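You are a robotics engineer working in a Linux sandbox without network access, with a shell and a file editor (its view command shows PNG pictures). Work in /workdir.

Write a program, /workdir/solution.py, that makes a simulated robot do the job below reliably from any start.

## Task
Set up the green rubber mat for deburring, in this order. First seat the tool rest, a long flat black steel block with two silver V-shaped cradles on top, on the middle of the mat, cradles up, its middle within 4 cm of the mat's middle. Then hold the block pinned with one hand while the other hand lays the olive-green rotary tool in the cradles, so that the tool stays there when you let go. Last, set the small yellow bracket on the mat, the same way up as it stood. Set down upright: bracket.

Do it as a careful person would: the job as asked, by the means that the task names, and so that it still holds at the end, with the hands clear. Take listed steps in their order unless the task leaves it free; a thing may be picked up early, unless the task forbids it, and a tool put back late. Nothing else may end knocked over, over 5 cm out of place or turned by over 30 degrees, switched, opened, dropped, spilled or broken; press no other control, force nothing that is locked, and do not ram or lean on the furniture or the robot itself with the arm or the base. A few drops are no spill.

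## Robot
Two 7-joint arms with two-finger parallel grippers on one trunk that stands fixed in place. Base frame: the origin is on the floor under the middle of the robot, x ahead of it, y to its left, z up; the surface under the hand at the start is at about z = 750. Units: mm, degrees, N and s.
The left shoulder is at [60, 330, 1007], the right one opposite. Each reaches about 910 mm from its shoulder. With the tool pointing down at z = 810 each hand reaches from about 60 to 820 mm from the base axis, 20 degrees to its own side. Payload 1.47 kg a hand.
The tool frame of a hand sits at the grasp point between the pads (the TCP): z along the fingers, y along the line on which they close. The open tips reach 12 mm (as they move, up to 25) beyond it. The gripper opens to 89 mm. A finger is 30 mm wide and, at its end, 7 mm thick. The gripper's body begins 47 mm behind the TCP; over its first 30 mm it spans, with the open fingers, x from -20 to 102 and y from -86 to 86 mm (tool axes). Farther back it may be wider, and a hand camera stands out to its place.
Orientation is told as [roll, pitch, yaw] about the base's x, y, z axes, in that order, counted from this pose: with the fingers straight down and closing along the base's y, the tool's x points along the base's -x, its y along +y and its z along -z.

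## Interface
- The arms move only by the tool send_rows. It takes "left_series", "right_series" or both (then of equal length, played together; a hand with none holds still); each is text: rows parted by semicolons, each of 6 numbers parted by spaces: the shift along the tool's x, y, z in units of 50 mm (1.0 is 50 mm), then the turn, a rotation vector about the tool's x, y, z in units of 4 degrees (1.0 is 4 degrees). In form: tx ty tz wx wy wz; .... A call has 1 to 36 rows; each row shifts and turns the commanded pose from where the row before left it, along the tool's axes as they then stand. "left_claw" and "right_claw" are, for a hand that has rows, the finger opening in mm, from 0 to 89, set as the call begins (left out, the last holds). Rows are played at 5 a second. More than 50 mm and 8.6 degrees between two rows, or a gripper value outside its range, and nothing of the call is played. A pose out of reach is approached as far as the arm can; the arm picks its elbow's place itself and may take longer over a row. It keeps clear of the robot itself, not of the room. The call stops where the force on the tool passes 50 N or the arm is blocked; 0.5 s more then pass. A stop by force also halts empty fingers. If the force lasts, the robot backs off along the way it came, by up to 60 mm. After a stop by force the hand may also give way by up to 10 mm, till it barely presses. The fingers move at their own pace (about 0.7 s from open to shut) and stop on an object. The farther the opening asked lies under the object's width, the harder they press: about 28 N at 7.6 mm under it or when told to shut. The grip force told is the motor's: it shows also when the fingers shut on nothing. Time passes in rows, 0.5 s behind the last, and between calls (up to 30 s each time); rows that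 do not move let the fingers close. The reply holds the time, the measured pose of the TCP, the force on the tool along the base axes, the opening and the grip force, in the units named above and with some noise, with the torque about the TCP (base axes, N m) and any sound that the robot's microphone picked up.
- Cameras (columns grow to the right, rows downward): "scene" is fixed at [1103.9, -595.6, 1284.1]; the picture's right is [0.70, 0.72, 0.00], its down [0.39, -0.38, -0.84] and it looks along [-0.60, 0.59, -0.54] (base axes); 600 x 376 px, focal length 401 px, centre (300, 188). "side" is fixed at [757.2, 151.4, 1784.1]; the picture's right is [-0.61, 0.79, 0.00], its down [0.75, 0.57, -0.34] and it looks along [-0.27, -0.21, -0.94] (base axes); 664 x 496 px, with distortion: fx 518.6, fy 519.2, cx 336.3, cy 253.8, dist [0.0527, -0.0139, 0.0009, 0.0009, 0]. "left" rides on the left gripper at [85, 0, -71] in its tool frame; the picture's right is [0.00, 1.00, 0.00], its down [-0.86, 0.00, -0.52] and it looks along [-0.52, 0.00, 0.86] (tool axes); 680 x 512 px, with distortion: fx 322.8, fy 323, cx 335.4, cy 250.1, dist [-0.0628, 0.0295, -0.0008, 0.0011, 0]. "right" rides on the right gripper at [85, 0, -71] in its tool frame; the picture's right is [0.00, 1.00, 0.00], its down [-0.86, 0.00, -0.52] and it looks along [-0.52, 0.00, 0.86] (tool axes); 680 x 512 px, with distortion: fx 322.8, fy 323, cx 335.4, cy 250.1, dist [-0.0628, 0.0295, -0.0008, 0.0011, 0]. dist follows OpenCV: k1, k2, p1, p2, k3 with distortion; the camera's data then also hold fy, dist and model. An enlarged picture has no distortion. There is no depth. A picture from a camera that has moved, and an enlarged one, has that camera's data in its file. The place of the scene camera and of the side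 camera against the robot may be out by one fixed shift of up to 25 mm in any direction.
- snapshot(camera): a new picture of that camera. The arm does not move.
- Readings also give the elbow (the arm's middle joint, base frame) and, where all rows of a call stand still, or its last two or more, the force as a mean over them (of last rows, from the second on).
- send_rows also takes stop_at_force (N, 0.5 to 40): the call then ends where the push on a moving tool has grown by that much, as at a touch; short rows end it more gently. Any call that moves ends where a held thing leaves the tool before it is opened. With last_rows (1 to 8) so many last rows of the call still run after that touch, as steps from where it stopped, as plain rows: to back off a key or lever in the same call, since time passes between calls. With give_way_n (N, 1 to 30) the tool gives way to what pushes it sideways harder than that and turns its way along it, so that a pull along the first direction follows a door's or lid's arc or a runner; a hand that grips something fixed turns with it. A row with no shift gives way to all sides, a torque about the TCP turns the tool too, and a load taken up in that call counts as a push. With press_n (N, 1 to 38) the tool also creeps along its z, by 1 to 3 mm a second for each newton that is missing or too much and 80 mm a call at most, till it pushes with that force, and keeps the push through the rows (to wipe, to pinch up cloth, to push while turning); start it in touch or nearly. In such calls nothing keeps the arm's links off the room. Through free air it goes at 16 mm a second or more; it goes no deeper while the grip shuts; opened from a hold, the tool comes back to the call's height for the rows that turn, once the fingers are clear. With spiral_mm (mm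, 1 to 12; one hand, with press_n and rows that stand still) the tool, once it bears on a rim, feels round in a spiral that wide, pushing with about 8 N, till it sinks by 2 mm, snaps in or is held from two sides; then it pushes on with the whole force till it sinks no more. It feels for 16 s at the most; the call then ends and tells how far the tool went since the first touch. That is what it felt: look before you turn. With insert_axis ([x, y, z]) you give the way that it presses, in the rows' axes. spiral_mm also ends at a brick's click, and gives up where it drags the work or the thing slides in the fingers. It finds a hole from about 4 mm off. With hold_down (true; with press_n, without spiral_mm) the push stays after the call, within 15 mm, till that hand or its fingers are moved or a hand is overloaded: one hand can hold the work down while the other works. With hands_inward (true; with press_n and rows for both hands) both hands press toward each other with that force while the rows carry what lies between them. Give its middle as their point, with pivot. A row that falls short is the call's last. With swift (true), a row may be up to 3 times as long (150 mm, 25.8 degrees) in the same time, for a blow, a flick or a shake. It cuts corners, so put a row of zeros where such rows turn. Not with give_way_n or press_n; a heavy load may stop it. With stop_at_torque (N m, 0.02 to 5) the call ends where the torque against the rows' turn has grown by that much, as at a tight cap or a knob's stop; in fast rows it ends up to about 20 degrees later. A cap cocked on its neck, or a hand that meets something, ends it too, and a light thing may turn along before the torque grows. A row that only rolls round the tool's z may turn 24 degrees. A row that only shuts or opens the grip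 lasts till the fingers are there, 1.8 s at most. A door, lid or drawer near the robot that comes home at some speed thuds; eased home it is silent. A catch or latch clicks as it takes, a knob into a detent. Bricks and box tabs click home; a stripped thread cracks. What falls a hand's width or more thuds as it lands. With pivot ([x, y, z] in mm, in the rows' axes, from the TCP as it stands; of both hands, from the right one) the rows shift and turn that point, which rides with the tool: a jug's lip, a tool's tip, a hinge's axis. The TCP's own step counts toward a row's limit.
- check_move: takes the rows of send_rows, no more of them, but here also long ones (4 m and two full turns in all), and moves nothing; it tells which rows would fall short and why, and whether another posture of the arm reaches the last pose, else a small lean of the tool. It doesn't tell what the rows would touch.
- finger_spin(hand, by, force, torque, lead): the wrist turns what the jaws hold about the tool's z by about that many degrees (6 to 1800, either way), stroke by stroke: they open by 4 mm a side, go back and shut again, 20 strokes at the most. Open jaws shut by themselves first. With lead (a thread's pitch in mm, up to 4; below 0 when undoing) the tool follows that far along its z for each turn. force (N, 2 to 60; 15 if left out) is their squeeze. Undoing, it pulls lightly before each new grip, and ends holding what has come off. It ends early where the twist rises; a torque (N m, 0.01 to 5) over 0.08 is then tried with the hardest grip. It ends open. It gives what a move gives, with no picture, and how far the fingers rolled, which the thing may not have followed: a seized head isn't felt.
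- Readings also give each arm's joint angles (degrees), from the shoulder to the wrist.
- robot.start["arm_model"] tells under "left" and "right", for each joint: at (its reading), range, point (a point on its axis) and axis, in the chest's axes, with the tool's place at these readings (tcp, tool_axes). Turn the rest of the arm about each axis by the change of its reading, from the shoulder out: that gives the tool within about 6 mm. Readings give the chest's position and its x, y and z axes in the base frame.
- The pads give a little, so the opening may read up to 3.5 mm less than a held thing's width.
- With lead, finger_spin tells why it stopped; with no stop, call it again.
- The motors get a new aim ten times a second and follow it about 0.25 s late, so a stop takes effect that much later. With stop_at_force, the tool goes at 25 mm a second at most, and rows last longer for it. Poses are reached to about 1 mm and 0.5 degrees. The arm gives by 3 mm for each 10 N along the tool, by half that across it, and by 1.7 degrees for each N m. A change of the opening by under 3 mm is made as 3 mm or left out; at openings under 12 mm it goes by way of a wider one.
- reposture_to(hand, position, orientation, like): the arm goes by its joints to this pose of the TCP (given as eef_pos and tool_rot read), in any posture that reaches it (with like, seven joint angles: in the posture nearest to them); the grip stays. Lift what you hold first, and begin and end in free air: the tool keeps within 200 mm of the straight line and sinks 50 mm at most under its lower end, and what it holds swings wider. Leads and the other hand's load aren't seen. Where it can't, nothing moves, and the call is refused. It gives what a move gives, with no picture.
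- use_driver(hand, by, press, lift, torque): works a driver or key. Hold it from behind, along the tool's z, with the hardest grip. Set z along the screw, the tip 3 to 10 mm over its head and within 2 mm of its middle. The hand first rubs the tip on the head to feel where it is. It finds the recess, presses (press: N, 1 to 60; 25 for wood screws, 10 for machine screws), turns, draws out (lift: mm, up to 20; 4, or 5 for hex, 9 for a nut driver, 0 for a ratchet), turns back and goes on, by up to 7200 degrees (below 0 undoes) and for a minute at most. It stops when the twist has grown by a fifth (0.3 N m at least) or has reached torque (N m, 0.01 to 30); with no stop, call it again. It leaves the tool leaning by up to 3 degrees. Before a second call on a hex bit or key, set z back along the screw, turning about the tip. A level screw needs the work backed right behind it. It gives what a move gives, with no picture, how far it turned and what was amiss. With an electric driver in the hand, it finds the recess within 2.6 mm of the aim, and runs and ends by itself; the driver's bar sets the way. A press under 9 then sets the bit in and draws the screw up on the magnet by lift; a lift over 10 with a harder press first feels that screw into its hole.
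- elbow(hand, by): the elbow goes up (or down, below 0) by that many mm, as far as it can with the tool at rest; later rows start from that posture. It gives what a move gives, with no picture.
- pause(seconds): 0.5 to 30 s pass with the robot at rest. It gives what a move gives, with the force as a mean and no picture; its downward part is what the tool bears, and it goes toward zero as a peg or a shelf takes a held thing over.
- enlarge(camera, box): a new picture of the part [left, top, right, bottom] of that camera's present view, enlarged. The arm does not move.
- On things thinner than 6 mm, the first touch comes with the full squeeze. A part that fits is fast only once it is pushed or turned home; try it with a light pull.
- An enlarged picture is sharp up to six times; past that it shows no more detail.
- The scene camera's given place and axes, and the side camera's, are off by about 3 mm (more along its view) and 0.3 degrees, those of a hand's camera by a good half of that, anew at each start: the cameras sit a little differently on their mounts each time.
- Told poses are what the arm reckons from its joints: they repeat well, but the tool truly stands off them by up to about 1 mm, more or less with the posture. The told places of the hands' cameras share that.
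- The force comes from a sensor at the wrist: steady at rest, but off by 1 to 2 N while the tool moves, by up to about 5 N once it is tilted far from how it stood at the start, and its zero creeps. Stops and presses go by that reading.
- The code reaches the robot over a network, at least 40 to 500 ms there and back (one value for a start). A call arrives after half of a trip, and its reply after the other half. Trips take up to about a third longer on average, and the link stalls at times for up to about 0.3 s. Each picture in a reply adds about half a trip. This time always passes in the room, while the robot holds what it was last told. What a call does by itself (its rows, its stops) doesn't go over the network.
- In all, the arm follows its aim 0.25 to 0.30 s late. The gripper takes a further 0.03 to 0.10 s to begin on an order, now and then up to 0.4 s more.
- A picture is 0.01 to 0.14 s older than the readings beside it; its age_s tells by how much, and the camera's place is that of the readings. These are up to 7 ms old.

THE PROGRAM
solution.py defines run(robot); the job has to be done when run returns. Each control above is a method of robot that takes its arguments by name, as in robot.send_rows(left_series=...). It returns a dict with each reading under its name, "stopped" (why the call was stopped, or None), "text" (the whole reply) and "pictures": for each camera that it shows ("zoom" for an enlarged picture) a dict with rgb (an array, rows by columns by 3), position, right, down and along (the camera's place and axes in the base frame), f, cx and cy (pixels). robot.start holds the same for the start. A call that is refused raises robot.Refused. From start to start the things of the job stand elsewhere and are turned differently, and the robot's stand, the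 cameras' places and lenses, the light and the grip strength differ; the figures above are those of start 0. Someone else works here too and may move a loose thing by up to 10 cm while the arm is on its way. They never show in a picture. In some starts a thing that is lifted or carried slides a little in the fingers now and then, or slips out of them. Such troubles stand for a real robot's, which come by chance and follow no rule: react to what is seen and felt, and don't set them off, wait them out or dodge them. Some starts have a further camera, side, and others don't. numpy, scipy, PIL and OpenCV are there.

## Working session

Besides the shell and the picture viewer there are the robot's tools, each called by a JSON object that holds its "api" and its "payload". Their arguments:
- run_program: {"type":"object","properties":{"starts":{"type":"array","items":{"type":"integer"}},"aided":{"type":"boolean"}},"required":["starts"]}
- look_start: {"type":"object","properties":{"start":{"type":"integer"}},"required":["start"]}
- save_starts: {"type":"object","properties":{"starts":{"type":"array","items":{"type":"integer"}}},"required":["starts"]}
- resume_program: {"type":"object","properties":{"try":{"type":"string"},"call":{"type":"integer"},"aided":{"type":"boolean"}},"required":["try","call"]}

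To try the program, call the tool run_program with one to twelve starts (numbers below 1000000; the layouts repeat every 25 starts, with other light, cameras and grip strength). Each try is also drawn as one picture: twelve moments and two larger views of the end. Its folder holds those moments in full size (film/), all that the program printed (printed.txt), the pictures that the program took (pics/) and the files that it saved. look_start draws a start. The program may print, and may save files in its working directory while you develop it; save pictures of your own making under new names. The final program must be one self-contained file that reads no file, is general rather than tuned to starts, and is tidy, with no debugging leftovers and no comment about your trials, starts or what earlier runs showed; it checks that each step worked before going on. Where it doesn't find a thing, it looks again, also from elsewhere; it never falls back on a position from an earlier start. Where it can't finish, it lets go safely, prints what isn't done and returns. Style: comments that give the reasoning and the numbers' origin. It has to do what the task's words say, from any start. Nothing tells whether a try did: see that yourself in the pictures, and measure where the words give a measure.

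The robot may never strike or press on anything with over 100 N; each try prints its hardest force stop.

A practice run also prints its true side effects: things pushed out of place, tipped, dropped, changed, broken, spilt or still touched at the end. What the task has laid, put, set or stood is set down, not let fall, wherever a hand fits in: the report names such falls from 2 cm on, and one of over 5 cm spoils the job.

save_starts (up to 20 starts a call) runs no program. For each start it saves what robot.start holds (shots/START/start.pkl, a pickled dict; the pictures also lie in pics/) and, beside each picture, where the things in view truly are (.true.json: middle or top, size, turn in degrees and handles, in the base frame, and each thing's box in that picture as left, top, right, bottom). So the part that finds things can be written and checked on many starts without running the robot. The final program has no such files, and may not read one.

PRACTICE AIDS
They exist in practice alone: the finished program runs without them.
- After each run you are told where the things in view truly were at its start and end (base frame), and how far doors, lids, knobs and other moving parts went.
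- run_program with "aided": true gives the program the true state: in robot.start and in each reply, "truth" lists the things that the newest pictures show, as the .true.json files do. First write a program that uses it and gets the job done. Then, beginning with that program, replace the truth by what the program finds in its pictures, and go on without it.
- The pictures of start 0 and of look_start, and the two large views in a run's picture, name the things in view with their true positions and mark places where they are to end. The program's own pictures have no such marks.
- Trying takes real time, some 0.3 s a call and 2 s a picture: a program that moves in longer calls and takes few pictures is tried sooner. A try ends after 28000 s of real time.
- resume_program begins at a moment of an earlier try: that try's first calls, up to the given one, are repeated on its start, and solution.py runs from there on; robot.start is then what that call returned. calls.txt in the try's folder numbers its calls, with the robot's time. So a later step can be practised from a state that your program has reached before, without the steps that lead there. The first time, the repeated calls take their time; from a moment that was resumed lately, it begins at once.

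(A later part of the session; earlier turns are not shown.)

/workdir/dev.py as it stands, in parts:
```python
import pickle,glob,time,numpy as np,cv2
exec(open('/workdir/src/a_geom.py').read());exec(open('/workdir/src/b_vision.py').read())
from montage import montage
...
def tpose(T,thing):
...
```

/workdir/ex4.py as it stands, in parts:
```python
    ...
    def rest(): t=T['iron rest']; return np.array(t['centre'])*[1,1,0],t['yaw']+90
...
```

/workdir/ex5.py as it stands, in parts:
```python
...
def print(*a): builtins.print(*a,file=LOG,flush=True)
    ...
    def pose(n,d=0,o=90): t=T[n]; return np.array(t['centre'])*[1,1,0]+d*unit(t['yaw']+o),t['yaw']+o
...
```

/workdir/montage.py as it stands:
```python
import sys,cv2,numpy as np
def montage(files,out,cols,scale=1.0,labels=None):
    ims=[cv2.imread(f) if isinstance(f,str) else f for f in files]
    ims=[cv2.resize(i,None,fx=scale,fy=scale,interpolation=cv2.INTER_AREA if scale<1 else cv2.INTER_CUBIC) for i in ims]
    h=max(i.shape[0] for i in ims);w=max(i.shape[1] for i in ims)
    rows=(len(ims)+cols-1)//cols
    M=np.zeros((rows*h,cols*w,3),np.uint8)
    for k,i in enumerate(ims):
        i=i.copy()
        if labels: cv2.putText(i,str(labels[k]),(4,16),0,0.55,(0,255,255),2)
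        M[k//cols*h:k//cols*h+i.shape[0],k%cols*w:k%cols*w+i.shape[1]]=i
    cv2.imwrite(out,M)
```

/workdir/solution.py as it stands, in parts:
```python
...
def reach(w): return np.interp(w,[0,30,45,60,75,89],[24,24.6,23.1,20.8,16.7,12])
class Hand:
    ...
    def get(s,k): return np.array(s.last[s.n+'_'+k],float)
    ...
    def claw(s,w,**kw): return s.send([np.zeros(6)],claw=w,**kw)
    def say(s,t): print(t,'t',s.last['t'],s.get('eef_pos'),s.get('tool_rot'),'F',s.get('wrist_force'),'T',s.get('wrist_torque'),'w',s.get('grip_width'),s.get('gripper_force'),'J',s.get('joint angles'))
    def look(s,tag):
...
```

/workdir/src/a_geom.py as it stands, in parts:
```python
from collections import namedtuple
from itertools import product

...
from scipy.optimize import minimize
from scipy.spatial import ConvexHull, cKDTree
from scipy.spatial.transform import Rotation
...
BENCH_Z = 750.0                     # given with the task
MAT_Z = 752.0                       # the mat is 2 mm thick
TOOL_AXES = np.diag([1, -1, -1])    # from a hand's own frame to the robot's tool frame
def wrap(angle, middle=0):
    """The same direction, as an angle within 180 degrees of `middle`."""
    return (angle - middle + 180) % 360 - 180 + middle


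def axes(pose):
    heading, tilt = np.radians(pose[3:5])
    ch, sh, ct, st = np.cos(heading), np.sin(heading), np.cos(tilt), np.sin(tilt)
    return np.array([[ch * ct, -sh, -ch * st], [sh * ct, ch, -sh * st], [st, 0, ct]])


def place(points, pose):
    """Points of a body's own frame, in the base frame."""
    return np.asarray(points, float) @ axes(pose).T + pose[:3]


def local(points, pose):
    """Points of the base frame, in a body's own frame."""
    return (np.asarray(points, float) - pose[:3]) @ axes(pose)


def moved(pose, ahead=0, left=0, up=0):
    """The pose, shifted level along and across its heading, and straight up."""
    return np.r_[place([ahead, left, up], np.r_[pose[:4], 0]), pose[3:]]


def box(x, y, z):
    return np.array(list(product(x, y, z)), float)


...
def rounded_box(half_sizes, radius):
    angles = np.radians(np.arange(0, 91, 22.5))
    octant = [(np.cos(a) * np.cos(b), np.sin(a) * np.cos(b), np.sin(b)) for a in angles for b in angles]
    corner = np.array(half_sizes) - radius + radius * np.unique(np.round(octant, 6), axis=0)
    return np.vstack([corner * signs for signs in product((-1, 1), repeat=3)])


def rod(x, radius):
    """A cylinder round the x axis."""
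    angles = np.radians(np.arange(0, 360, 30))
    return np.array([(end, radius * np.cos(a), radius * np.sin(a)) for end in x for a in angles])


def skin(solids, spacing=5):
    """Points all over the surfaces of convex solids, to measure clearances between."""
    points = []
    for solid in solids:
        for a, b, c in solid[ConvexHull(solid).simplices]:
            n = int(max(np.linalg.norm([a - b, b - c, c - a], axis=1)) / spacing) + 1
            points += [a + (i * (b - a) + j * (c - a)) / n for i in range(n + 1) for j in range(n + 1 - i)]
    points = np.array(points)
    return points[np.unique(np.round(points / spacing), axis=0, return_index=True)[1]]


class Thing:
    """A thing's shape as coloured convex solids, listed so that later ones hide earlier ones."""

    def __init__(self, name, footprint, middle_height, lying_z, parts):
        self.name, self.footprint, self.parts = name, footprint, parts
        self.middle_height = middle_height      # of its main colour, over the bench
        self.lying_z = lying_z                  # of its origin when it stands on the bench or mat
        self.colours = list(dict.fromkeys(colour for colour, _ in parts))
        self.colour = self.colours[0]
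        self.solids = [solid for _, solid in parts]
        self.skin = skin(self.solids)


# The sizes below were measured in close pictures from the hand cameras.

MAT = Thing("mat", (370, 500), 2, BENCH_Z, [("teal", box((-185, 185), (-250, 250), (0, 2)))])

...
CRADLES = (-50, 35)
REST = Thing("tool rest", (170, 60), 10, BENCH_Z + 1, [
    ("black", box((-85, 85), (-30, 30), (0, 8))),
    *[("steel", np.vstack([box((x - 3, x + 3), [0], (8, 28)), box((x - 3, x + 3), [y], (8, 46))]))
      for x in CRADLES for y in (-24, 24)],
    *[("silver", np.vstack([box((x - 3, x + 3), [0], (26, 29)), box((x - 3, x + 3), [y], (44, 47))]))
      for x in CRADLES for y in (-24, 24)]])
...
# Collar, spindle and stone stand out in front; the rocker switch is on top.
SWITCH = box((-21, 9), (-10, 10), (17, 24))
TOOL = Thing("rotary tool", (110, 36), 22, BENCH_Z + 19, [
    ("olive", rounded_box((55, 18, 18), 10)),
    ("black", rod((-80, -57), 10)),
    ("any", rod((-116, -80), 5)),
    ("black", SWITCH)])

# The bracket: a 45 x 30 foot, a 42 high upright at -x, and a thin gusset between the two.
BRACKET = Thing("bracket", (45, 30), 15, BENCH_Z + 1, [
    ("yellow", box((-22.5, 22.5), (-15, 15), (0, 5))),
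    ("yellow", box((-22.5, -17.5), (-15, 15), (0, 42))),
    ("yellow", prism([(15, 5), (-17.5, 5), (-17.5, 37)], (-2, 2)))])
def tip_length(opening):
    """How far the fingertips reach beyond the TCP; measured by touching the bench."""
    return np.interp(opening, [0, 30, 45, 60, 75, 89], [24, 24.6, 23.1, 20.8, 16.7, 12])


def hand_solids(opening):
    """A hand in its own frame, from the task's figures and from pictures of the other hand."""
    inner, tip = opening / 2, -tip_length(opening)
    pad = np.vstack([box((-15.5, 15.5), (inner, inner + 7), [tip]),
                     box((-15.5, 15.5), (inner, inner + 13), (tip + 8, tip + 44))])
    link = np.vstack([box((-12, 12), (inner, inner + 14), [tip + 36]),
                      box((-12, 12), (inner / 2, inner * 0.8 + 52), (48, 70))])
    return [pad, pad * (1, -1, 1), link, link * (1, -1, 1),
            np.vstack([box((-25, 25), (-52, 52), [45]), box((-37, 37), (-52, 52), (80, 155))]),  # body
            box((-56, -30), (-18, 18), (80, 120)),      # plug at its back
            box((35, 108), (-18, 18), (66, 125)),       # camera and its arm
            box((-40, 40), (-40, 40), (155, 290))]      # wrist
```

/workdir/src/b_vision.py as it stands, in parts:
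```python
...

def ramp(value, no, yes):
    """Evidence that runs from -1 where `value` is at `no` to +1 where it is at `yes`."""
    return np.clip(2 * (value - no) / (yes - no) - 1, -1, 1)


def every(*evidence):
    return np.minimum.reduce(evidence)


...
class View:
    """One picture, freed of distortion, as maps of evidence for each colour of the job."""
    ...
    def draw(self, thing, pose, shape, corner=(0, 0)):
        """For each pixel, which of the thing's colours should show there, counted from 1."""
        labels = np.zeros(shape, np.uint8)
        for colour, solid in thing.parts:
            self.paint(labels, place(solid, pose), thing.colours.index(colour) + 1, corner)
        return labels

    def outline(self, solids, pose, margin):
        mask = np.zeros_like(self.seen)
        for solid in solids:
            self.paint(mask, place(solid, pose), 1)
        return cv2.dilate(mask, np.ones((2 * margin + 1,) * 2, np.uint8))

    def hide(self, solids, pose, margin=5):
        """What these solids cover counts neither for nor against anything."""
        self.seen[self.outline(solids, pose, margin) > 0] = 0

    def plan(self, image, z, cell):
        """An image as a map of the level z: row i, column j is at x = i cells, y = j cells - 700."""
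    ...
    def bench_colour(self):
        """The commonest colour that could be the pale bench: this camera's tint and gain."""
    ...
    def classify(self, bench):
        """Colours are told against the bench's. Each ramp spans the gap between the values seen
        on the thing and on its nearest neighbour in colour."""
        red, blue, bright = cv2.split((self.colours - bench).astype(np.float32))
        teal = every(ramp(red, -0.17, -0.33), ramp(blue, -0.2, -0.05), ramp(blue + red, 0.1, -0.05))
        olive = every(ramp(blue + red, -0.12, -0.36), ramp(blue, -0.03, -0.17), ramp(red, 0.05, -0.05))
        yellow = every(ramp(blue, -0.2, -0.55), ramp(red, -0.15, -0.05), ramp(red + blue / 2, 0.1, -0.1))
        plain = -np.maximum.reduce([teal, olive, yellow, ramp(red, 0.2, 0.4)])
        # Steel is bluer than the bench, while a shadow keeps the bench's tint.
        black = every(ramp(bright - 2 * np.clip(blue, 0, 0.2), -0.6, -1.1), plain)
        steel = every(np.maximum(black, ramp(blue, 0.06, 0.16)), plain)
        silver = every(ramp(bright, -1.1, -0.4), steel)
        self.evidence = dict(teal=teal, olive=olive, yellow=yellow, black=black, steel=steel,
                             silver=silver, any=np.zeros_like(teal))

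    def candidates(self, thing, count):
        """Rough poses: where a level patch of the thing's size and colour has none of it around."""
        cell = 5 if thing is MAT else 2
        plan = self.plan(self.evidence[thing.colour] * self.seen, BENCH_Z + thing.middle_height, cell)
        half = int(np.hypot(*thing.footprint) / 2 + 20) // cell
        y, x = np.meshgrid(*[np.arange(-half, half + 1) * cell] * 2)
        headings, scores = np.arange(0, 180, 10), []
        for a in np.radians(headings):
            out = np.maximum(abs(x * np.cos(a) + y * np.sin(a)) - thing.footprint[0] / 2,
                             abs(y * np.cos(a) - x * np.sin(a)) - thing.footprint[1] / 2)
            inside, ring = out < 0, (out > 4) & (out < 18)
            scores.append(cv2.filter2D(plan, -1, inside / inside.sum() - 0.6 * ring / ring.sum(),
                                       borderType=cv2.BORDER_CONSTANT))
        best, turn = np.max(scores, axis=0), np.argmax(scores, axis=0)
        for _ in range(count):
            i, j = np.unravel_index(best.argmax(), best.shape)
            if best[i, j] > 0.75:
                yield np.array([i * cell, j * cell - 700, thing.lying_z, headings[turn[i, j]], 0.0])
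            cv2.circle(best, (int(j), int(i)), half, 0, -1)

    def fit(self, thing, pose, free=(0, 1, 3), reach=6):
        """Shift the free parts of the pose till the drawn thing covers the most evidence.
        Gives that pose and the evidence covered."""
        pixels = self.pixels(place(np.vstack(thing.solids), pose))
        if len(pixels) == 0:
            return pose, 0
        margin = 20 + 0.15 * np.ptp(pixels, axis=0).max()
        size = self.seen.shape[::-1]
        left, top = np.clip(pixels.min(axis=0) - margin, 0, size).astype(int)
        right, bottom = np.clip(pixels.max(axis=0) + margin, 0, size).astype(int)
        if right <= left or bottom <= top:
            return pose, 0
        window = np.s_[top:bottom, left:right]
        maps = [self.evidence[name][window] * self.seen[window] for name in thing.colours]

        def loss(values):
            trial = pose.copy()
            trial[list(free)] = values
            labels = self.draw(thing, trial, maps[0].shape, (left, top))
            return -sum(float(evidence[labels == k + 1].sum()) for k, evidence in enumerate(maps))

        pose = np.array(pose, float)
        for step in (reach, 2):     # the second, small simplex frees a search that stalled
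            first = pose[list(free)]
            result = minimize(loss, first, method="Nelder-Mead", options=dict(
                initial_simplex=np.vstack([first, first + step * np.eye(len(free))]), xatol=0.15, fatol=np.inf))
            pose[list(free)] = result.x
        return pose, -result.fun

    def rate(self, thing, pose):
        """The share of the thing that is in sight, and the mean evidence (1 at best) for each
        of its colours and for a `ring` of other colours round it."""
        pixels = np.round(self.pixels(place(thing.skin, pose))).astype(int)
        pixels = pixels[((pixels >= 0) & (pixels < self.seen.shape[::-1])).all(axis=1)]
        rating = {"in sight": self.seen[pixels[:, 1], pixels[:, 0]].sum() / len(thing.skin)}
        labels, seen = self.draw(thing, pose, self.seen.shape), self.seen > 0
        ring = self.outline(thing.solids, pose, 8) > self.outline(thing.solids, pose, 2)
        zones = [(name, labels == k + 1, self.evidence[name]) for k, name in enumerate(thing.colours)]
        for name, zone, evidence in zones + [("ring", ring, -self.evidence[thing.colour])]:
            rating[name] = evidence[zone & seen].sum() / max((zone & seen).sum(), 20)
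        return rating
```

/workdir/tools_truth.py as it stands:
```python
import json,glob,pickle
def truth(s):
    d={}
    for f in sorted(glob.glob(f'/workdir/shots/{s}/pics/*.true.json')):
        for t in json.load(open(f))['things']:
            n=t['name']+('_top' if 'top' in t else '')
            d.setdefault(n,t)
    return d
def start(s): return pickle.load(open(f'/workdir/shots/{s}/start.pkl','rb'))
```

View /workdir/v/a.png

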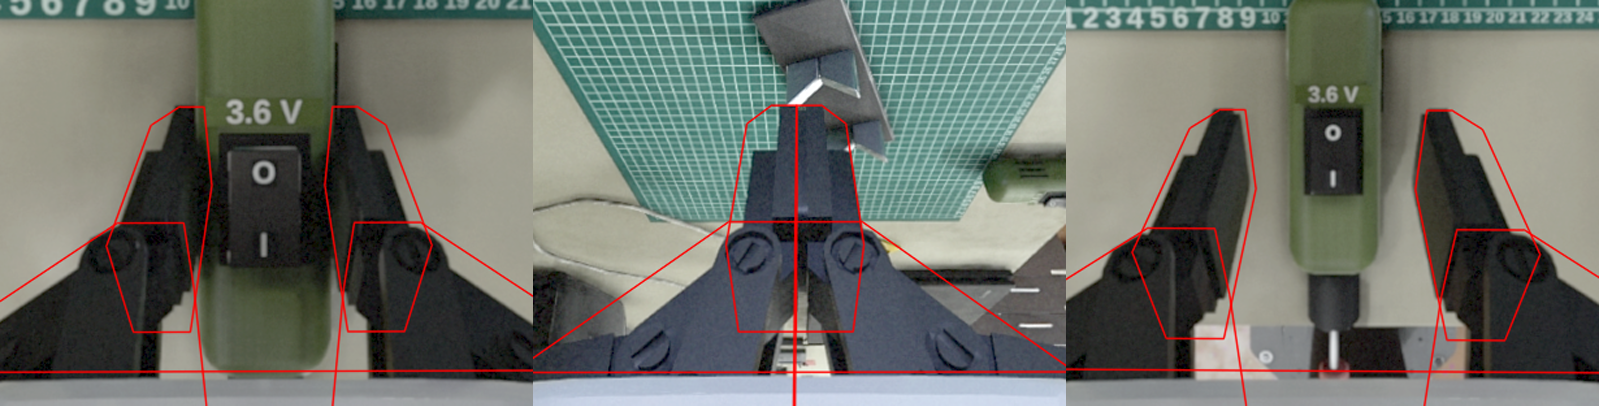

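```bash
cd /workdir; python3 - <<'E'
s=open('src/a_geom.py').read()
s=s.replace('''def __init__(self, name, footprint, middle_height, lying_z, parts):
        self.name, self.footprint, self.parts = name, footprint, parts''','''def __init__(self, name, colour, footprint, middle_height, lying_z, parts):
        self.name, self.colour, self.footprint, self.parts = name, colour, footprint, parts''').replace("        self.colour = self.colours[0]\n","")
s=s.replace('Thing("mat", (','Thing("mat", "teal", (').replace('Thing("tool rest", (','Thing("tool rest", "black", (').replace('Thing("rotary tool", (','Thing("rotary tool", "olive", (').replace('Thing("bracket", (','Thing("bracket", "yellow", (')
s=s.replace('''    ("olive", rounded_box((55, 18, 18), 10)),
    ("black", rod((-80, -57), 10)),
    ("any", rod((-116, -80), 5)),
''','''    ("any", rod((-116, -79), 5)),
    ("black", rod((-79, -55), 10)),
    ("olive", rounded_box((55.5, 18, 18), 11)),
''').replace("SWITCH = box((-21, 9), (-10, 10), (17, 24))","SWITCH = box((-20, 9), (-10, 10), (17, 24.5))")
s=s.replace("box((-12, 12), (inner, inner + 14), [tip + 36])","box((-12, 12), (inner + 4, inner + 14), [tip + 36])").replace("(inner / 2, inner * 0.8 + 52)","(inner * 0.7 + 5, inner * 0.8 + 52)")
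open('src/a_geom.py','w').write(s)
E
sed -i 's/hpose(p\[.hand.\]),2)/hpose(p["hand"]),0)/' c6.py; python3 c6.py | cut -c1-130
```

```text
0 rest_left [-1.8  1.1  0. ] 0.1 {'in sight': 0.92, 'black': 0.95, 'steel': 0.95, 'silver': 0.59, 'ring': 0.95}
0 tool_near tilt 1 [ -0.8   2.6   0.7   0.2  -0.3 152.3] [ -0.8   2.5   0.9   0.5  -0.8 152.1] 0.1s [0.96, 0.0, 0.92, 0.86, 0.92]
0 tool_gripped tilt 1 [ -0.8   2.3   2.9  -0.4  -1.5 222.9] [ -0.6   2.    2.8  -0.2  -0.4 222.7] 0.1s [0.7, 0.0, 0.92, 0.64, 0.8]
0 tool_held tilt 4 [ -1.5   0.7   3.7   0.   -0.7 190.5] [ -1.5   1.1   3.4  -0.7  -1.  189.9] 0.1s [0.72, 0.0, 0.91, 0.56, 0.93]
0 tool_held tilt 4 [ -2.    1.7   2.   -0.1   1.3 203.5] [ -1.8   1.6   1.5   0.2   3.  203.1] 0.1s [0.74, 0.0, 0.92, 0.62, 0.89]
0 tool_down tilt 4 [ -1.6   1.2   2.1   0.3   2.3 205.4] [ -1.8   1.4   1.5   0.2   2.3 205.2] 0.1s [0.75, 0.0, 0.91, 0.63, 0.93]
0 tool_laid tilt 1 [ -1.2   1.1  -0.4   0.3  -0.2 140.9] [ -1.1   1.1  -0.1   0.1  -0.1 141. ] 0.1s [0.96, 0.0, 0.87, 0.83, 0.99]
4 rest_left [ 1.4 -2.9  0. ] 0.3 {'in sight': 0.9, 'black': 0.88, 'steel': 0.91, 'silver': 0.62, 'ring': 0.98}
4 tool_near tilt 1 [  1.9   0.2  -1.   -0.2   0.6 143. ] [  1.3   0.1  -2.   -0.2  -1.2 144.1] 0.1s [0.97, 0.0, 0.86, 0.86, 0.96]
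4 tool_gripped tilt 1 [  2.   -0.2   1.7  -0.3   1.5 178.8] [  1.7  -0.2   1.3  -0.8   0.6 179.7] 0.1s [0.73, 0.0, 0.91, 0.46, 0.9
4 tool_held tilt 3 [  1.9  -1.6   2.8  -0.2  -1.3 170.1] [  2.3  -1.7   1.   -0.4   1.8 168.2] 0.1s [0.77, 0.0, 0.93, 0.45, 0.95]
4 tool_held tilt 4 [  2.5  -1.8   3.3  -0.3   1.2 188.4] [  2.7  -1.6   1.8  -0.4   2.6 188.6] 0.1s [0.79, 0.0, 0.91, 0.55, 0.97]
4 tool_down tilt 4 [  1.9  -2.1   2.9   0.3   1.5 189.5] [  2.   -2.1   2.6   0.3   1.6 189.3] 0.1s [0.78, 0.0, 0.91, 0.55, 0.99]
4 tool_laid tilt 2 [  2.7  -2.1  -0.1   0.5   0.7 133.2] [  2.8  -2.2  -0.7   0.4   0.9 133.2] 0.1s [0.97, 0.0, 0.84, 0.79, 0.99]
12 rest_left [-1.4 -1.3  0. ] 0.0 {'in sight': 0.91, 'black': 0.89, 'steel': 0.87, 'silver': 0.7, 'ring': 0.99}
12 tool_near tilt 1 [  0.5  -0.7   1.    0.   -1.3 142.4] [ -0.2  -0.6  -1.   -0.1  -2.4 142.8] 0.1s [0.97, 0.0, 0.89, 0.8, 0.98]
12 tool_gripped tilt 1 [  0.6  -0.4  -0.1   0.1   2.4 170.5] [ -0.2  -0.4  -0.7   0.1   0.5 172.2] 0.1s [0.75, 0.0, 0.92, 0.45, 0.
12 tool_held tilt 3 [ -1.1  -1.1  -0.3   0.4   0.7 176.6] [ -1.2  -1.1  -0.1   0.3   0.1 176.7] 0.1s [0.76, 0.0, 0.9, 0.51, 0.96]
12 tool_held tilt 3 [ -0.8  -1.6   0.    0.5   2.5 194. ] [ -1.2  -1.9   0.1   0.7   1.2 193.2] 0.1s [0.76, 0.0, 0.9, 0.59, 0.95]
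12 tool_down tilt 3 [ -1.   -1.2  -0.9   0.2   3.4 192.6] [ -1.1  -1.2  -0.8   0.3   2.8 192.7] 0.1s [0.78, 0.0, 0.91, 0.59, 0.97]
12 tool_laid tilt 2 [ -0.   -1.7  -1.8  -0.4   0.8 127.6] [ -0.3  -1.7  -1.8  -0.3   0.9 127.9] 0.1s [0.97, 0.0, 0.82, 0.77, 0.99]
21 rest_left [0.7 2.  0. ] 0.1 {'in sight': 0.91, 'black': 0.89, 'steel': 0.96, 'silver': 0.74, 'ring': 0.99}
21 tool_near tilt 1 [  2.6   1.2  -1.8   0.1  -1.  148.6] [  2.1   1.3  -3.5   0.3  -1.5 149. ] 0.1s [0.97, 0.0, 0.87, 0.9, 0.96]
21 tool_gripped tilt 1 [  1.8   1.1  -2.   -0.1   0.7 234.2] [  2.2   0.8  -1.3  -0.    1.4 235.1] 0.1s [0.79, 0.0, 0.93, 0.7, 0.9
21 tool_held tilt 1 [  1.9   2.7  -2.7  -2.8   1.9 173.2] [  2.6   1.2   0.2   0.3   1.5 176.3] 0.1s [0.77, 0.0, 0.91, 0.45, 1.0]
21 tool_held tilt 1 [  0.9   1.9   0.3  -0.6  -1.6 196.4] [  1.7   1.5  -1.   -0.1   1.5 197.1] 0.1s [0.76, 0.0, 0.92, 0.56, 0.94]
21 tool_down tilt 1 [  1.6   1.5   0.2  -0.   -1.9 198.1] [  1.8   1.6  -1.9   0.1   0.6 199.4] 0.1s [0.76, 0.0, 0.92, 0.57, 0.93]
21 tool_laid tilt 1 [  2.2   1.7  -1.1  -0.1   1.3 127.4] [  1.9   1.5  -2.5  -0.2   0.1 128.3] 0.1s [0.97, 0.0, 0.78, 0.78, 0.98]
```

```bash
cd /workdir; cat > c8.py <<'E'
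from dev import *
from tools_truth import *
Grip = namedtuple("Grip", "x tip_height turn lean opening width")
def hand_on(pose, grip):
    lean, side = np.radians(grip.lean), np.cos(np.radians(grip.turn))
    up = grip.tip_height + tip_length(grip.width) * np.cos(lean) + 15.5 * abs(np.sin(lean))
    return np.r_[place([grip.x - side * 15 * np.sin(lean), 0, up], pose), pose[3] + grip.turn, grip.lean + side * pose[4]]
def spare(side,pose):
    x,y,z=local([60,330*side,1007],pose)
    return 649-np.hypot(np.hypot(x,y)-76,z-246.7)
def gap(solids,pose,pts):
    p=local(pts,pose);return min((p@e[:,:3].T+e[:,3]).max(1).min() for e in (ConvexHull(s).equations for s in solids))
def pin(rest,dh,lean):
    p=np.r_[place([76,0,8],rest),rest[3]+dh,lean];p[:3]-=axes(p)@[15.5,0,-24];return p
stands=sorted({tuple(truth(s)['green craft mat']['centre'][:2]) for s in range(25)})+[(745,-28),(745,-178),(695,22)]
for m in stands:
    if m[0]<690: continue
    out=[]
    for dx,dy,h in [(0,0,-70),(-12,0,-70),(-22,0,-70),(-22,0,-60),(-22,0,-50),(-26,-10,-60)]:
        r=np.array([m[0]+dx,m[1]+dy,752,h,0]);seat=np.r_[place([-7.5,0,60],r),h,0]
        out.append([int(spare(-1,hand_on(r,Grip(0,0,0,0,80,60)))),int(spare(-1,pin(r,-90-h,-30))),int(spare(1,hand_on(seat,Grip(-3,-16,0,30,56,36))))])
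    print(m,*out)
for h in(-70,-60,-50):
  for ph,pl in((-90,-30),(-100,-30),(-90,-35)):
    r=np.array([700,0,752,h,0.]);seat=np.r_[place([-7.5,0,60],r),h,0];P=place(skin(hand_solids(0)),pin(r,ph-h,pl))
    print(h,ph,pl,'hand-hand',[round(gap(hand_solids(56),moved(hand_on(seat,Grip(-3,-16,0,l,56,36)),up=u),P)) for l,u in((30,0),(30,58),(25,0),(35,0))],'tool-pin',round(gap(TOOL.solids,seat,P)),'cradle-pin',round(gap(REST.solids[1:],r,P)))
for s in (2,9,7,19,22,14,24):
    T=list(truth(s).values());t=tpose(T,TOOL);b=tpose(T,BRACKET);tp=place(TOOL.skin,t);bp=place(BRACKET.skin,b)
    print(s,'tool grip',[round(gap(hand_solids(o),hand_on(t,Grip(-3,-16,0,30,o,36)),bp)) for o in(60,50)],'A',[round(gap(hand_solids(o),hand_on(b,Grip(-6,2,tn,0,o,30)),tp)) for o in(50,42) for tn in(0,180)],'C',[round(gap(hand_solids(18),hand_on(b,Grip(3.5,7,tn,0,18,4)),tp)) for tn in(0,180)],'b-t',round(gap(BRACKET.solids,b,tp)))
E
python3 c8.py
```

```text
(695.0, -178.0) [71, 62, 22] [83, 74, 32] [93, 84, 40] [93, 72, 51] [93, 62, 57] [99, 76, 48]
(695.0, -78.0) [41, 61, 71] [52, 73, 82] [62, 83, 91] [62, 70, 104] [62, 59, 114] [69, 75, 103]
(695.0, -28.0) [21, 54, 92] [32, 66, 103] [41, 76, 112] [41, 63, 127] [41, 51, 137] [49, 69, 126]
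(745.0, -128.0) [10, 13, 4] [22, 25, 15] [31, 35, 24] [31, 23, 36] [31, 12, 45] [38, 27, 35]
(745.0, -78.0) [-5, 11, 26] [6, 23, 37] [15, 33, 46] [15, 20, 60] [15, 9, 70] [22, 25, 59]
(745, -28) [-23, 5, 45] [-12, 17, 56] [-3, 27, 66] [-3, 14, 81] [-3, 2, 92] [4, 19, 81]
(745, -178) [23, 12, -19] [34, 24, -9] [44, 34, -1] [44, 23, 10] [44, 12, 17] [50, 26, 7]
(695, 22) [-1, 44, 109] [9, 56, 120] [18, 65, 130] [18, 52, 146] [18, 40, 158] [26, 59, 146]
-70 -90 -30 hand-hand [32, 40, 21, 42] tool-pin 11 cradle-pin 11
-70 -100 -30 hand-hand [31, 36, 19, 40] tool-pin 10 cradle-pin 11
-70 -90 -35 hand-hand [40, 47, 31, 45] tool-pin 13 cradle-pin 12
-60 -90 -30 hand-hand [31, 36, 19, 40] tool-pin 10 cradle-pin 11
-60 -100 -30 hand-hand [29, 29, 17, 37] tool-pin 10 cradle-pin 12
-60 -90 -35 hand-hand [38, 40, 28, 44] tool-pin 12 cradle-pin 13
-50 -90 -30 hand-hand [29, 29, 17, 37] tool-pin 10 cradle-pin 12
-50 -100 -30 hand-hand [27, 25, 16, 34] tool-pin 10 cradle-pin 13
-50 -90 -35 hand-hand [36, 35, 24, 43] tool-pin 12 cradle-pin 14
2 tool grip [-6, -5] A [-6, -6, -3, -3] C [9, 9] b-t 11
9 tool grip [12, 12] A [8, 8, 9, 9] C [19, 19] b-t 13
7 tool grip [7, 9] A [17, 17, 20, 20] C [31, 31] b-t 39
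19 tool grip [6, 7] A [13, 13, 16, 16] C [28, 28] b-t 30
22 tool grip [19, 19] A [43, 43, 43, 43] C [34, 34] b-t 28
14 tool grip [22, 27] A [21, 21, 23, 23] C [33, 33] b-t 43
24 tool grip [35, 38] A [32, 32, 32, 32] C [33, 33] b-t 41
```

```bash
cd /workdir; cat > src/0_head.py <<'E'
"""Set up the mat for deburring: seat the tool rest, lay the rotary tool in it, set the bracket.

The right hand seats the rest and then pins it; the left hand lays the tool and sets the bracket.
Things are found by fitting their shapes to the hand cameras' pictures. Each round of the main
loop does the first step that the pictures show to be still open, so a thing that slipped or was
moved is simply looked for and taken again.
"""
E
python3 - <<'E'
s=open('/workdir/src/a_geom.py').read()
s=s.replace('''class Thing:
    """A thing's shape as coloured convex solids, listed so that later ones hide earlier ones."""

    def __init__(self, name, colour, footprint, middle_height, lying_z, parts):
        self.name, self.colour, self.footprint, self.parts = name, colour, footprint, parts
        self.middle_height = middle_height      # of its main colour, over the bench
        self.lying_z = lying_z                  # of its origin when it stands on the bench or mat
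''','''class Body:
    """A rigid shape made of convex solids."""

    def __init__(self, solids):
        self.solids = solids
        self.skin = skin(solids)
        self.faces = [np.unique(ConvexHull(solid).equations.round(5), axis=0) for solid in solids]

    def gap(self, pose, points):
        """How far the nearest of the points is (at least), below 0 if one is inside."""
        points = local(points, pose)
        return min((points @ faces[:, :3].T + faces[:, 3]).max(axis=1).min(initial=np.inf)
                   for faces in self.faces)


class Thing(Body):
    """A body whose solids have colours; they are listed so that later ones hide earlier ones."""

    def __init__(self, name, colour, footprint, colour_height, origin_height, parts):
        super().__init__([solid for _, solid in parts])
        self.name, self.colour, self.footprint, self.parts = name, colour, footprint, parts
        self.colour_height = colour_height      # where most of its main colour shows
        self.origin_height = origin_height      # when it lies on the bench or the mat
''').replace('''        self.solids = [solid for _, solid in parts]
        self.skin = skin(self.solids)
''','')
s=s.replace('(370, 500), 2, BENCH_Z,','(370, 500), 2, 0,').replace('10, BENCH_Z + 1,','10, 0,').replace('22, BENCH_Z + 19,','22, 18.5,').replace('15, BENCH_Z + 1,','15, 0,')
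s=s.replace('''SWITCH = box((-20, 9), (-10, 10), (17, 24.5))
''','').replace('("black", SWITCH)','("switch", box((-20, 9), (-10, 10), (17, 24.5)))')
s=s.replace('''def hand_solids(opening):''','''@lru_cache(maxsize=None)
def hand_body(opening):''').replace('''    return [pad, pad * (1, -1, 1), link, link * (1, -1, 1),
            np.vstack([box((-25, 25), (-52, 52), [45]), box((-37, 37), (-52, 52), (80, 155))]),  # body
            box((-56, -30), (-18, 18), (80, 120)),      # plug at its back
            box((35, 108), (-18, 18), (66, 125)),       # camera and its arm
            box((-40, 40), (-40, 40), (155, 290))]      # wrist''','''    housing = np.vstack([box((-25, 25), (-52, 52), [45]), box((-37, 37), (-52, 52), (80, 155))])
    plug = box((-56, -30), (-18, 18), (80, 120))
    camera = box((35, 108), (-18, 18), (66, 125))
    wrist = box((-40, 40), (-40, 40), (155, 290))
    return Body([pad, pad * (1, -1, 1), link, link * (1, -1, 1), housing, plug, camera, wrist])''')
s=s.replace('from itertools import product','from functools import lru_cache\nfrom itertools import product').replace('import ConvexHull, cKDTree','import ConvexHull')
i=s.index('def skin(');j=s.index('class Body')
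s=s[:i]+'''def skin(solids, spacing=5):
    """Points all over the surfaces of convex solids, to measure clearances with."""
    points = []
    for solid in solids:
        for a, b, c in solid[ConvexHull(solid).simplices]:
            n = int(max(np.linalg.norm([a - b, b - c, c - a], axis=1)) / spacing) + 1
            i, j = np.tril_indices(n + 1)
            points.append(a + (np.outer(i, b - a) + np.outer(j, c - b)) / n)
    points = np.vstack(points)
    return points[np.unique(np.round(points / spacing), axis=0, return_index=True)[1]]


'''+s[j:]
open('/workdir/src/a_geom.py','w').write(s)

s=open('/workdir/src/b_vision.py').read()
s=s.replace("thing.middle_height","thing.colour_height").replace("thing.lying_z","BENCH_Z + thing.origin_height")
s=s.replace('''        self.evidence = dict(teal=teal, olive=olive, yellow=yellow, black=black, steel=steel,
                             silver=silver, any=np.zeros_like(teal))''','''        bare = every(ramp(abs(red), 0.2, 0.12), ramp(blue, -0.2, -0.12), ramp(blue, 0.2, 0.12), -black)
        self.evidence = dict(teal=teal, olive=olive, yellow=yellow, black=black, switch=black,
                             steel=steel, silver=silver, bench=bare, any=np.zeros_like(teal))''')
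i=s.index('    def fit(');j=s.index('    def rate(')
s=s[:i]+'''    def fit(self, thing, pose, free=LEVEL):
        """Shift the free parts of the pose till the drawn thing covers the most evidence.
        Gives that pose and the evidence covered."""
        pose, score = np.array(pose, float), 0
        for step in (6, 2):     # the second, finer search also frees a first one that stalled
            pixels = self.pixels(place(np.vstack(thing.solids), pose))
            if len(pixels) == 0:
                break
            margin = 20 + 0.15 * np.ptp(pixels, axis=0).max()
            left, top = np.clip(pixels.min(axis=0) - margin, 0, self.seen.shape[::-1]).astype(int)
            right, bottom = np.clip(pixels.max(axis=0) + margin, 0, self.seen.shape[::-1]).astype(int)
            if right <= left or bottom <= top:
                break
            window = np.s_[top:bottom, left:right]
            maps = [self.evidence[name][window] * self.seen[window] for name in thing.colours]

            def loss(values):
                pose[free] = values
                labels = self.draw(thing, pose, maps[0].shape, (left, top))
                return -sum(float(evidence[labels == k + 1].sum()) for k, evidence in enumerate(maps))

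            simplex = pose[free] + np.vstack([np.zeros(len(free)), step * np.eye(len(free))])
            result = minimize(loss, pose[free], method="Nelder-Mead",
                              options=dict(initial_simplex=simplex, xatol=0.15, fatol=np.inf))
            pose[free], score = result.x, -result.fun
        return pose, score

'''+s[j:]
s=s.replace('''def ramp(''','''LEVEL = [0, 1, 3]       # the parts of a pose that are open for a thing on a level surface
CELL = 4                # of the map of the bench


def ramp(''',1)
s=s.replace('''    def outline(self, solids, pose, margin):
        mask = np.zeros_like(self.seen)
        for solid in solids:''','''    def outline(self, body, pose, margin):
        mask = np.zeros_like(self.seen)
        for solid in body.solids:''').replace('''    def hide(self, solids, pose, margin=5):
        """What these solids cover counts neither for nor against anything."""
        self.seen[self.outline(solids, pose, margin) > 0] = 0''','''    def hide(self, body, pose, margin):
        """What this body covers counts neither for nor against anything."""
        self.seen[self.outline(body, pose, margin) > 0] = 0''').replace("self.outline(thing.solids, pose, 8) > self.outline(thing.solids, pose, 2)","self.outline(thing, pose, 8) > self.outline(thing, pose, 2)")
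s+='''
    def shows(self, thing, pose, in_sight):
        """Whether the picture bears the pose out. True poses rate 0.6 to 1 in the main colour and
        the ring; look-alikes fail there, or lack the cradles' silver or the tool's black collar."""
        rating = self.rate(thing, pose)
        return (rating["in sight"] > in_sight and min(rating[thing.colour], rating["ring"]) > 0.4
                and min(rating.get("silver", 0), rating.get("black", 0)) >= 0)


class BenchMap:
    """What the bench and the mat are bare of, from views in which the job's things are hidden."""

    def __init__(self, views, mat):
        def anywhere(name):
            return np.max([view.plan(view.evidence[name] * view.seen, BENCH_Z, CELL) for view in views], axis=0) > 0.3

        self.mat, self.bench, dark = anywhere("teal"), anywhere("bench"), anywhere("black")
        # The front edge: where, going from the mat toward the robot, the bench's colour ends.
        edge, middle = int(mat[0] - 200) // CELL, int(mat[1] + 700) // CELL
        while edge > 0 and self.bench[edge, max(middle - 75, 0):middle + 75].mean() > 0.15:
            edge -= 1
        # Dark things on the bench are obstacles, taken to be as high as a computer mouse.
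        dark[:edge + 3] = False
        dark = cv2.morphologyEx((dark & ~self.bench & ~self.mat).astype(np.uint8), cv2.MORPH_OPEN, np.ones((3, 3)))
        rims = np.argwhere(dark > cv2.erode(dark, np.ones((3, 3)))) * CELL - (0, 700)
        self.clutter = np.vstack([np.c_[rims, np.full(len(rims), BENCH_Z + height)] for height in (12, 24, 35)])

    @staticmethod
    def spots(surface, room):
        """Places 20 mm apart with that much bare surface round them, as x and y."""
        size = 2 * (room // CELL) + 1
        share = cv2.blur(surface.astype(np.float32), (size, size), borderType=cv2.BORDER_CONSTANT)
        return np.argwhere(share[::5, ::5] > 0.93) * 5 * CELL - (0, 700)
'''
open('/workdir/src/b_vision.py','w').write(s)
E
cat > src/c_hand.py <<'E'


# ------------------------------------------------------------------------------------- hands

class Setback(Exception):
    """A step went wrong in a way that calls for letting go, a fresh look and another attempt."""


# Where and how a hand takes a thing: the pads' place along the thing's x, the fingertips' height
# over its origin, the hand's heading against the thing's (0 or 180), the hand's tilt, the
# opening on the way in, and the width that the fingers should then find.
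Grip = namedtuple("Grip", "x tip_height turn lean opening width")


def hand_on(pose, grip):
    """The pose of a hand that has this grip on a thing in this pose."""
    lean, side = np.radians(grip.lean), np.cos(np.radians(grip.turn))
    # A leaning finger's lowest point is a corner, half its width (15.5) off its middle line,
    # and the part of the pad that grips lies about 15 beyond the TCP.
    up = grip.tip_height + tip_length(grip.width) * np.cos(lean) + 15.5 * abs(np.sin(lean))
    tcp = place([grip.x - side * 15 * np.sin(lean), 0, up], pose)
    return np.r_[tcp, pose[3] + grip.turn, grip.lean + side * pose[4]]


def steps(path, length, angle):
    """The poses along a path, after its first, at most so far and so many degrees apart."""
    for a, b in zip(path, path[1:]):
        count = int(max(np.linalg.norm(b[:3] - a[:3]) / length, np.linalg.norm(b[3:] - a[3:]) / angle)) + 1
        yield from np.linspace(a, b, count + 1)[1:]


class Hand:
    """One arm: its readings, its reach and its moves."""

    def __init__(self, robot, side, readings):
        self.robot, self.side, self.readings = robot, side, readings
        sign = 1 if side == "left" else -1
        self.shoulder = np.array([60, 330 * sign, 1007])
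        # The last joint is mid-range when the camera points away from the shoulder, so headings
        # are counted within half a turn of that and never sweep through the joint's stop.
        self.facing = -35 * sign
        self.holding = False

    def read(self, name):
        return np.array(self.readings[f"{self.side}_{name}"], float)

    @property
    def pose(self):
        _, pitch, yaw = self.read("tool_rot")
        return self.unwound(np.r_[self.read("eef_pos"), yaw + 180, pitch])

    @property
    def opening(self):
        return int(round(float(self.read("grip_width"))))

    def unwound(self, pose):
        return np.r_[pose[:3], wrap(pose[3], self.facing), pose[4]]

    def spare_reach(self, pose):
        """From the arm model: the wrist's centre is 246.7 behind the TCP and 76 beside the tool's
        axis, and gets up to 649 from the shoulder."""
        x, y, z = local(self.shoulder, pose)
        return 649 - np.hypot(np.hypot(x, y) - 76, z - 246.7)

    def reaches(self, pose):
        return self.spare_reach(pose) > 2 and abs(wrap(pose[3] - self.facing)) <= 150

    def send(self, rows, opening=None, **options):
        """Play rows, 36 a call. True if they ended at a touch that was asked for."""
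        for first in range(0, len(rows), 36):
            options[f"{self.side}_series"] = "; ".join(
                " ".join(f"{value:.4f}" for value in row) for row in rows[first:first + 36])
            if opening is not None:
                options[f"{self.side}_claw"] = opening
            reply = self.robot.send_rows(**options)
            self.readings.update(reply)
            if reply["stopped"] and "as much as was asked" in reply["stopped"]:
                return True
            if reply["stopped"]:
                raise Setback(reply["stopped"])
        return False

    def move(self, path, step=45, **options):
        """Follow the poses from where the hand is, `step` mm a row. True if it ended at a touch."""
        position = self.read("eef_pos")
        frame = Rotation.from_euler("xyz", self.read("tool_rot"), degrees=True).as_matrix() @ np.diag([-1, 1, -1])
        rows = []
        for pose in steps([self.pose] + [self.unwound(pose) for pose in path], step, 7.5):
            turned = axes(pose) @ TOOL_AXES
            rows.append(np.r_[frame.T @ (pose[:3] - position) / 50,
                              Rotation.from_matrix(frame.T @ turned).as_rotvec(degrees=True) / 4])
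            position, frame = pose[:3], turned
        return self.send(rows, **options)

    def go(self, *path, **options):
        """Follow the poses and make sure of the last: a long turning move may end a little short."""
        def error():
            return np.linalg.norm(self.pose - self.unwound(path[-1]))

        self.move(path, **options)
        if error() > 2:
            self.move(path[-1:], step=20)
        if error() > 6:
            raise Setback(f"the {self.side} hand fell short of its aim")

    def set_opening(self, opening):
        self.send([np.zeros(6)], opening)

    def pause(self, seconds):
        self.readings.update(self.robot.pause(seconds=seconds))

    def feel_down(self, expected_z, slack):
        """Go down till something pushes back with 4 N, at most `slack` under the expected height.
        The force reading jumps by up to 2 N in motion, so an early touch has to come twice."""
        goal, touch = self.pose, np.inf
        goal[2] = expected_z - slack
        while self.move([goal], stop_at_force=4):
            if self.pose[2] < expected_z + 3 or touch - self.pose[2] < 1.5:
                return True
            touch = self.pose[2]
        return False

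    def check_hold(self, grip):
        """The fingers must stand at the thing's width and press. When their force has gone, a
        second shows whether they catch the thing again or close on nothing."""
        if self.read("gripper_force") < 8:
            self.pause(1)
        if abs(self.opening - grip.width) > 2:
            raise Setback(f"the {self.side} fingers stand at {self.opening} mm, not {grip.width}")

    def release(self):
        """Open by 10 a side and rise clear of what was held."""
        self.set_opening(min(self.opening + 20, 89))
        self.holding = False
        self.go(moved(self.pose, up=HOVER), step=25)
E
cat > src/d_job.py <<'E'


# --------------------------------------------------------------------------------------- job

HOVER = 58          # a hand this far over its grip clears the tallest thing, a cradle (48), by 10
LIFT = 16           # things are carried just clear of the mat and of leads, so a slip is harmless
PIN_FORCE = 12      # N; about twice the rest's weight, and three times the touch that lays the tool

# The rest is taken across its plate, between the cradles, with the fingertips at the bench.
REST_GRIPS = [Grip(x, 0.3, turn, 0, opening, 60) for opening in (80, 72) for x in (0, -12, 12) for turn in (0, 180)]
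# The tool is taken by its sides at its centre of weight, clear of the switch on top. The hand
# leans toward the tool's tip, which leaves room for the pinning hand behind the tool's rear.
LAYING_GRIPS = [Grip(-3, -16, 0, 30, opening, 36) for opening in (60, 50)]
# A tool that lies awkwardly is taken in any way that fits, and first put down in a better place.
SHIFTING_GRIPS = [Grip(x, tips, turn, lean, opening, 36) for tips in (-16, -5) for x in (-3, -18, 12)
                  for opening in (56, 48) for lean in (15, 0, 30) for turn in (0, 180)]
# The bracket is taken across its width, or by its gusset where there is no room beside it.
BRACKET_GRIPS = [Grip(x, tips, turn, lean, opening, width) for lean in (0, 20)
                 for x, tips, opening, width in ((-6, 2, 50, 30), (-6, 2, 44, 30), (4, 7.5, 20, 4))
                 for turn in (0, 180)]


def seat_on(rest):
    """The tool's pose in the cradles: midway between them, its axis 60 over the mat."""
    return moved(rest, ahead=np.mean(CRADLES), up=60)


def pin_on(rest):
    """The pose in which shut fingers bear on the rest's free end, 9 from its edge. They lean
    away from the cradles, and are turned a little so that the wrist stays in the arm's reach."""
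    pose = np.r_[place([76, 0, 8], rest), rest[3] - 22, -30]
    pose[:3] -= axes(pose) @ [15.5, 0, -tip_length(0)]
    return pose


def viewing(point, heading, lean, distance):
    """The hand pose whose camera has the point in the middle of its picture, at that distance."""
    pose = np.r_[point[:3], heading, lean]
    pose[:3] -= axes(pose) @ (np.array([85, 0, 71]) + distance * np.array([-0.52, 0, -0.86]))
    return pose


def apart(a, b):
    return np.linalg.norm(a[:2] - b[:2])


class Job:
    def __init__(self, robot):
        self.robot = robot
        self.readings = dict(robot.start)
        self.left, self.right = (Hand(robot, side, self.readings) for side in ("left", "right"))
        self.bench_colours = {}     # for each camera
        self.map = None
        self.at = {}                # each thing's pose as last seen
        self.unsure = set()         # things that may no longer be there
        self.failures = Counter()   # of each grip
        self.pinned = False
        self.bracket_was_last = False

    # ---------------------------------------------------------------- seeing

    def view(self, camera, picture=None):
        if picture is None:
            reply = self.robot.snapshot(camera=camera)
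            self.readings.update(reply)
            picture = reply["pictures"][camera]
        view = View(picture)
        for hand in (self.left, self.right):
            view.hide(hand_body(hand.opening), hand.pose, 0 if hand.holding else 4)
        if self.map is None or camera not in self.bench_colours:    # wide views show it best
            self.bench_colours[camera] = view.bench_colour()
        view.classify(self.bench_colours[camera])
        return view

    def on_mat(self, pose, margin=0):
        return (abs(local(pose[:3], self.at[MAT])[:2]) < np.array(MAT.footprint) / 2 - margin).all()

    def lying(self, thing, pose):
        """The pose, brought level and down onto the mat or the bench."""
        support = MAT_Z if thing is not MAT and self.on_mat(pose) else BENCH_Z
        return np.r_[pose[:2], support + thing.origin_height, pose[3], 0]

    def settle(self, view, thing, guess):
        """The best pose near the guess, and its score. Only the rest can hold a tool aloft."""
        pose, score = view.fit(thing, self.lying(thing, guess))
        if thing is TOOL and REST in self.at and apart(guess, self.at[REST]) < 170:
            aloft, better = max((view.fit(TOOL, first, [0, 1, 2, 3, 4]) for first in (guess, pose)),
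                                key=lambda fit: fit[1])
            if aloft[2] > pose[2] + 7 and REST.gap(self.at[REST], place(TOOL.skin, aloft)) < 10:
                return aloft, better
        return pose, score

    def recognise(self, view, thing):
        """The thing's pose in this view, or None. Where it was last seen, part of it will do."""
        guesses = [(self.at[thing], 0.35)] if thing in self.at else []
        turns = {MAT: [0], BRACKET: range(0, 360, 60)}.get(thing, [0, 180])
        for rough in view.candidates(thing, 4):
            # What stands behind the mat or far to its sides is not part of this work place.
            if thing is MAT or (rough[0] < self.at[MAT][0] + 230 and abs(rough[1] - self.at[MAT][1]) < 520):
                guesses += [(rough + [0, 0, 0, turn, 0], 0.5 if thing is MAT else 0.75) for turn in turns]
        fits = [(*self.settle(view, thing, guess), in_sight) for guess, in_sight in guesses]
        for pose, _, in_sight in sorted(fits, key=lambda fit: -fit[1]):
            if view.shows(thing, pose, in_sight):
                return pose
        return None

    def has_left(self, view, thing):
        """Whether the thing's place is in plain sight and the thing is not within 10 mm of it."""
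        if view.rate(thing, self.at[thing])["in sight"] < 0.9:
            return False
        pose, _ = view.fit(thing, self.at[thing])
        return apart(pose, self.at[thing]) > 10 or not view.shows(thing, pose, 0.5)

    def study(self, view, *wanted):
        """Measure the wanted things, and any other that has left its place. True if all the
        wanted ones were found. Things come in the order in which they can hide one another."""
        self.unsure.update(wanted)
        for thing in (TOOL, BRACKET, REST, MAT):
            if thing in wanted or (thing in self.at and self.has_left(view, thing)):
                pose = self.recognise(view, thing)
                if pose is None:
                    self.unsure.add(thing)
                    continue
                self.at[thing] = pose
                self.unsure.discard(thing)
            if thing in self.at and thing not in self.unsure and thing is not MAT:
                view.hide(thing, self.at[thing], 3)
        return self.unsure.isdisjoint(wanted)

    def look(self, hand, *wanted):
        return self.study(self.view(hand.side), *wanted)

    def wide_views(self, hand):
        """Poses 300 over the bench that take in the work place, the hand's own side first."""
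        x, y = self.at[MAT][:2] if MAT in self.at else (650, 0)
        sides = (220, 380, 0) if hand is self.left else (-170, 0)
        return [np.array([x + ahead, y + side, BENCH_Z + 300, heading, lean])
                for ahead, heading, lean in ((-270, 180, 0), (-180, hand.facing, 30), (-330, 0, 30)) for side in sides]

    def find(self, hand, thing):
        """Look for the thing from where the hand is, then from above, then from far and wide."""
        if self.look(hand, thing):
            return
        above = [viewing(self.at[thing], hand.facing + turn, 25, 270) for turn in (0, 60)] if thing in self.at else []
        for pose in above + self.wide_views(hand):
            if hand.reaches(pose) and self.route(hand, pose, 89):
                self.travel(hand, pose, 89)
                if self.look(hand, thing):
                    return
        raise Setback(f"the {thing.name} is not to be seen")

    def survey(self):
        """Find the mat; then find the things, and map the bench, in a wide view from each hand."""
        if not any(self.study(self.view(camera, self.robot.start["pictures"][camera]), MAT)
                   for camera in ("left", "right", "scene")):
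            self.find(self.left, MAT)
        views = []
        for hand, wanted in ((self.right, (MAT, REST)), (self.left, (MAT, TOOL, BRACKET))):
            self.travel(hand, self.wide_views(hand)[0], 89)
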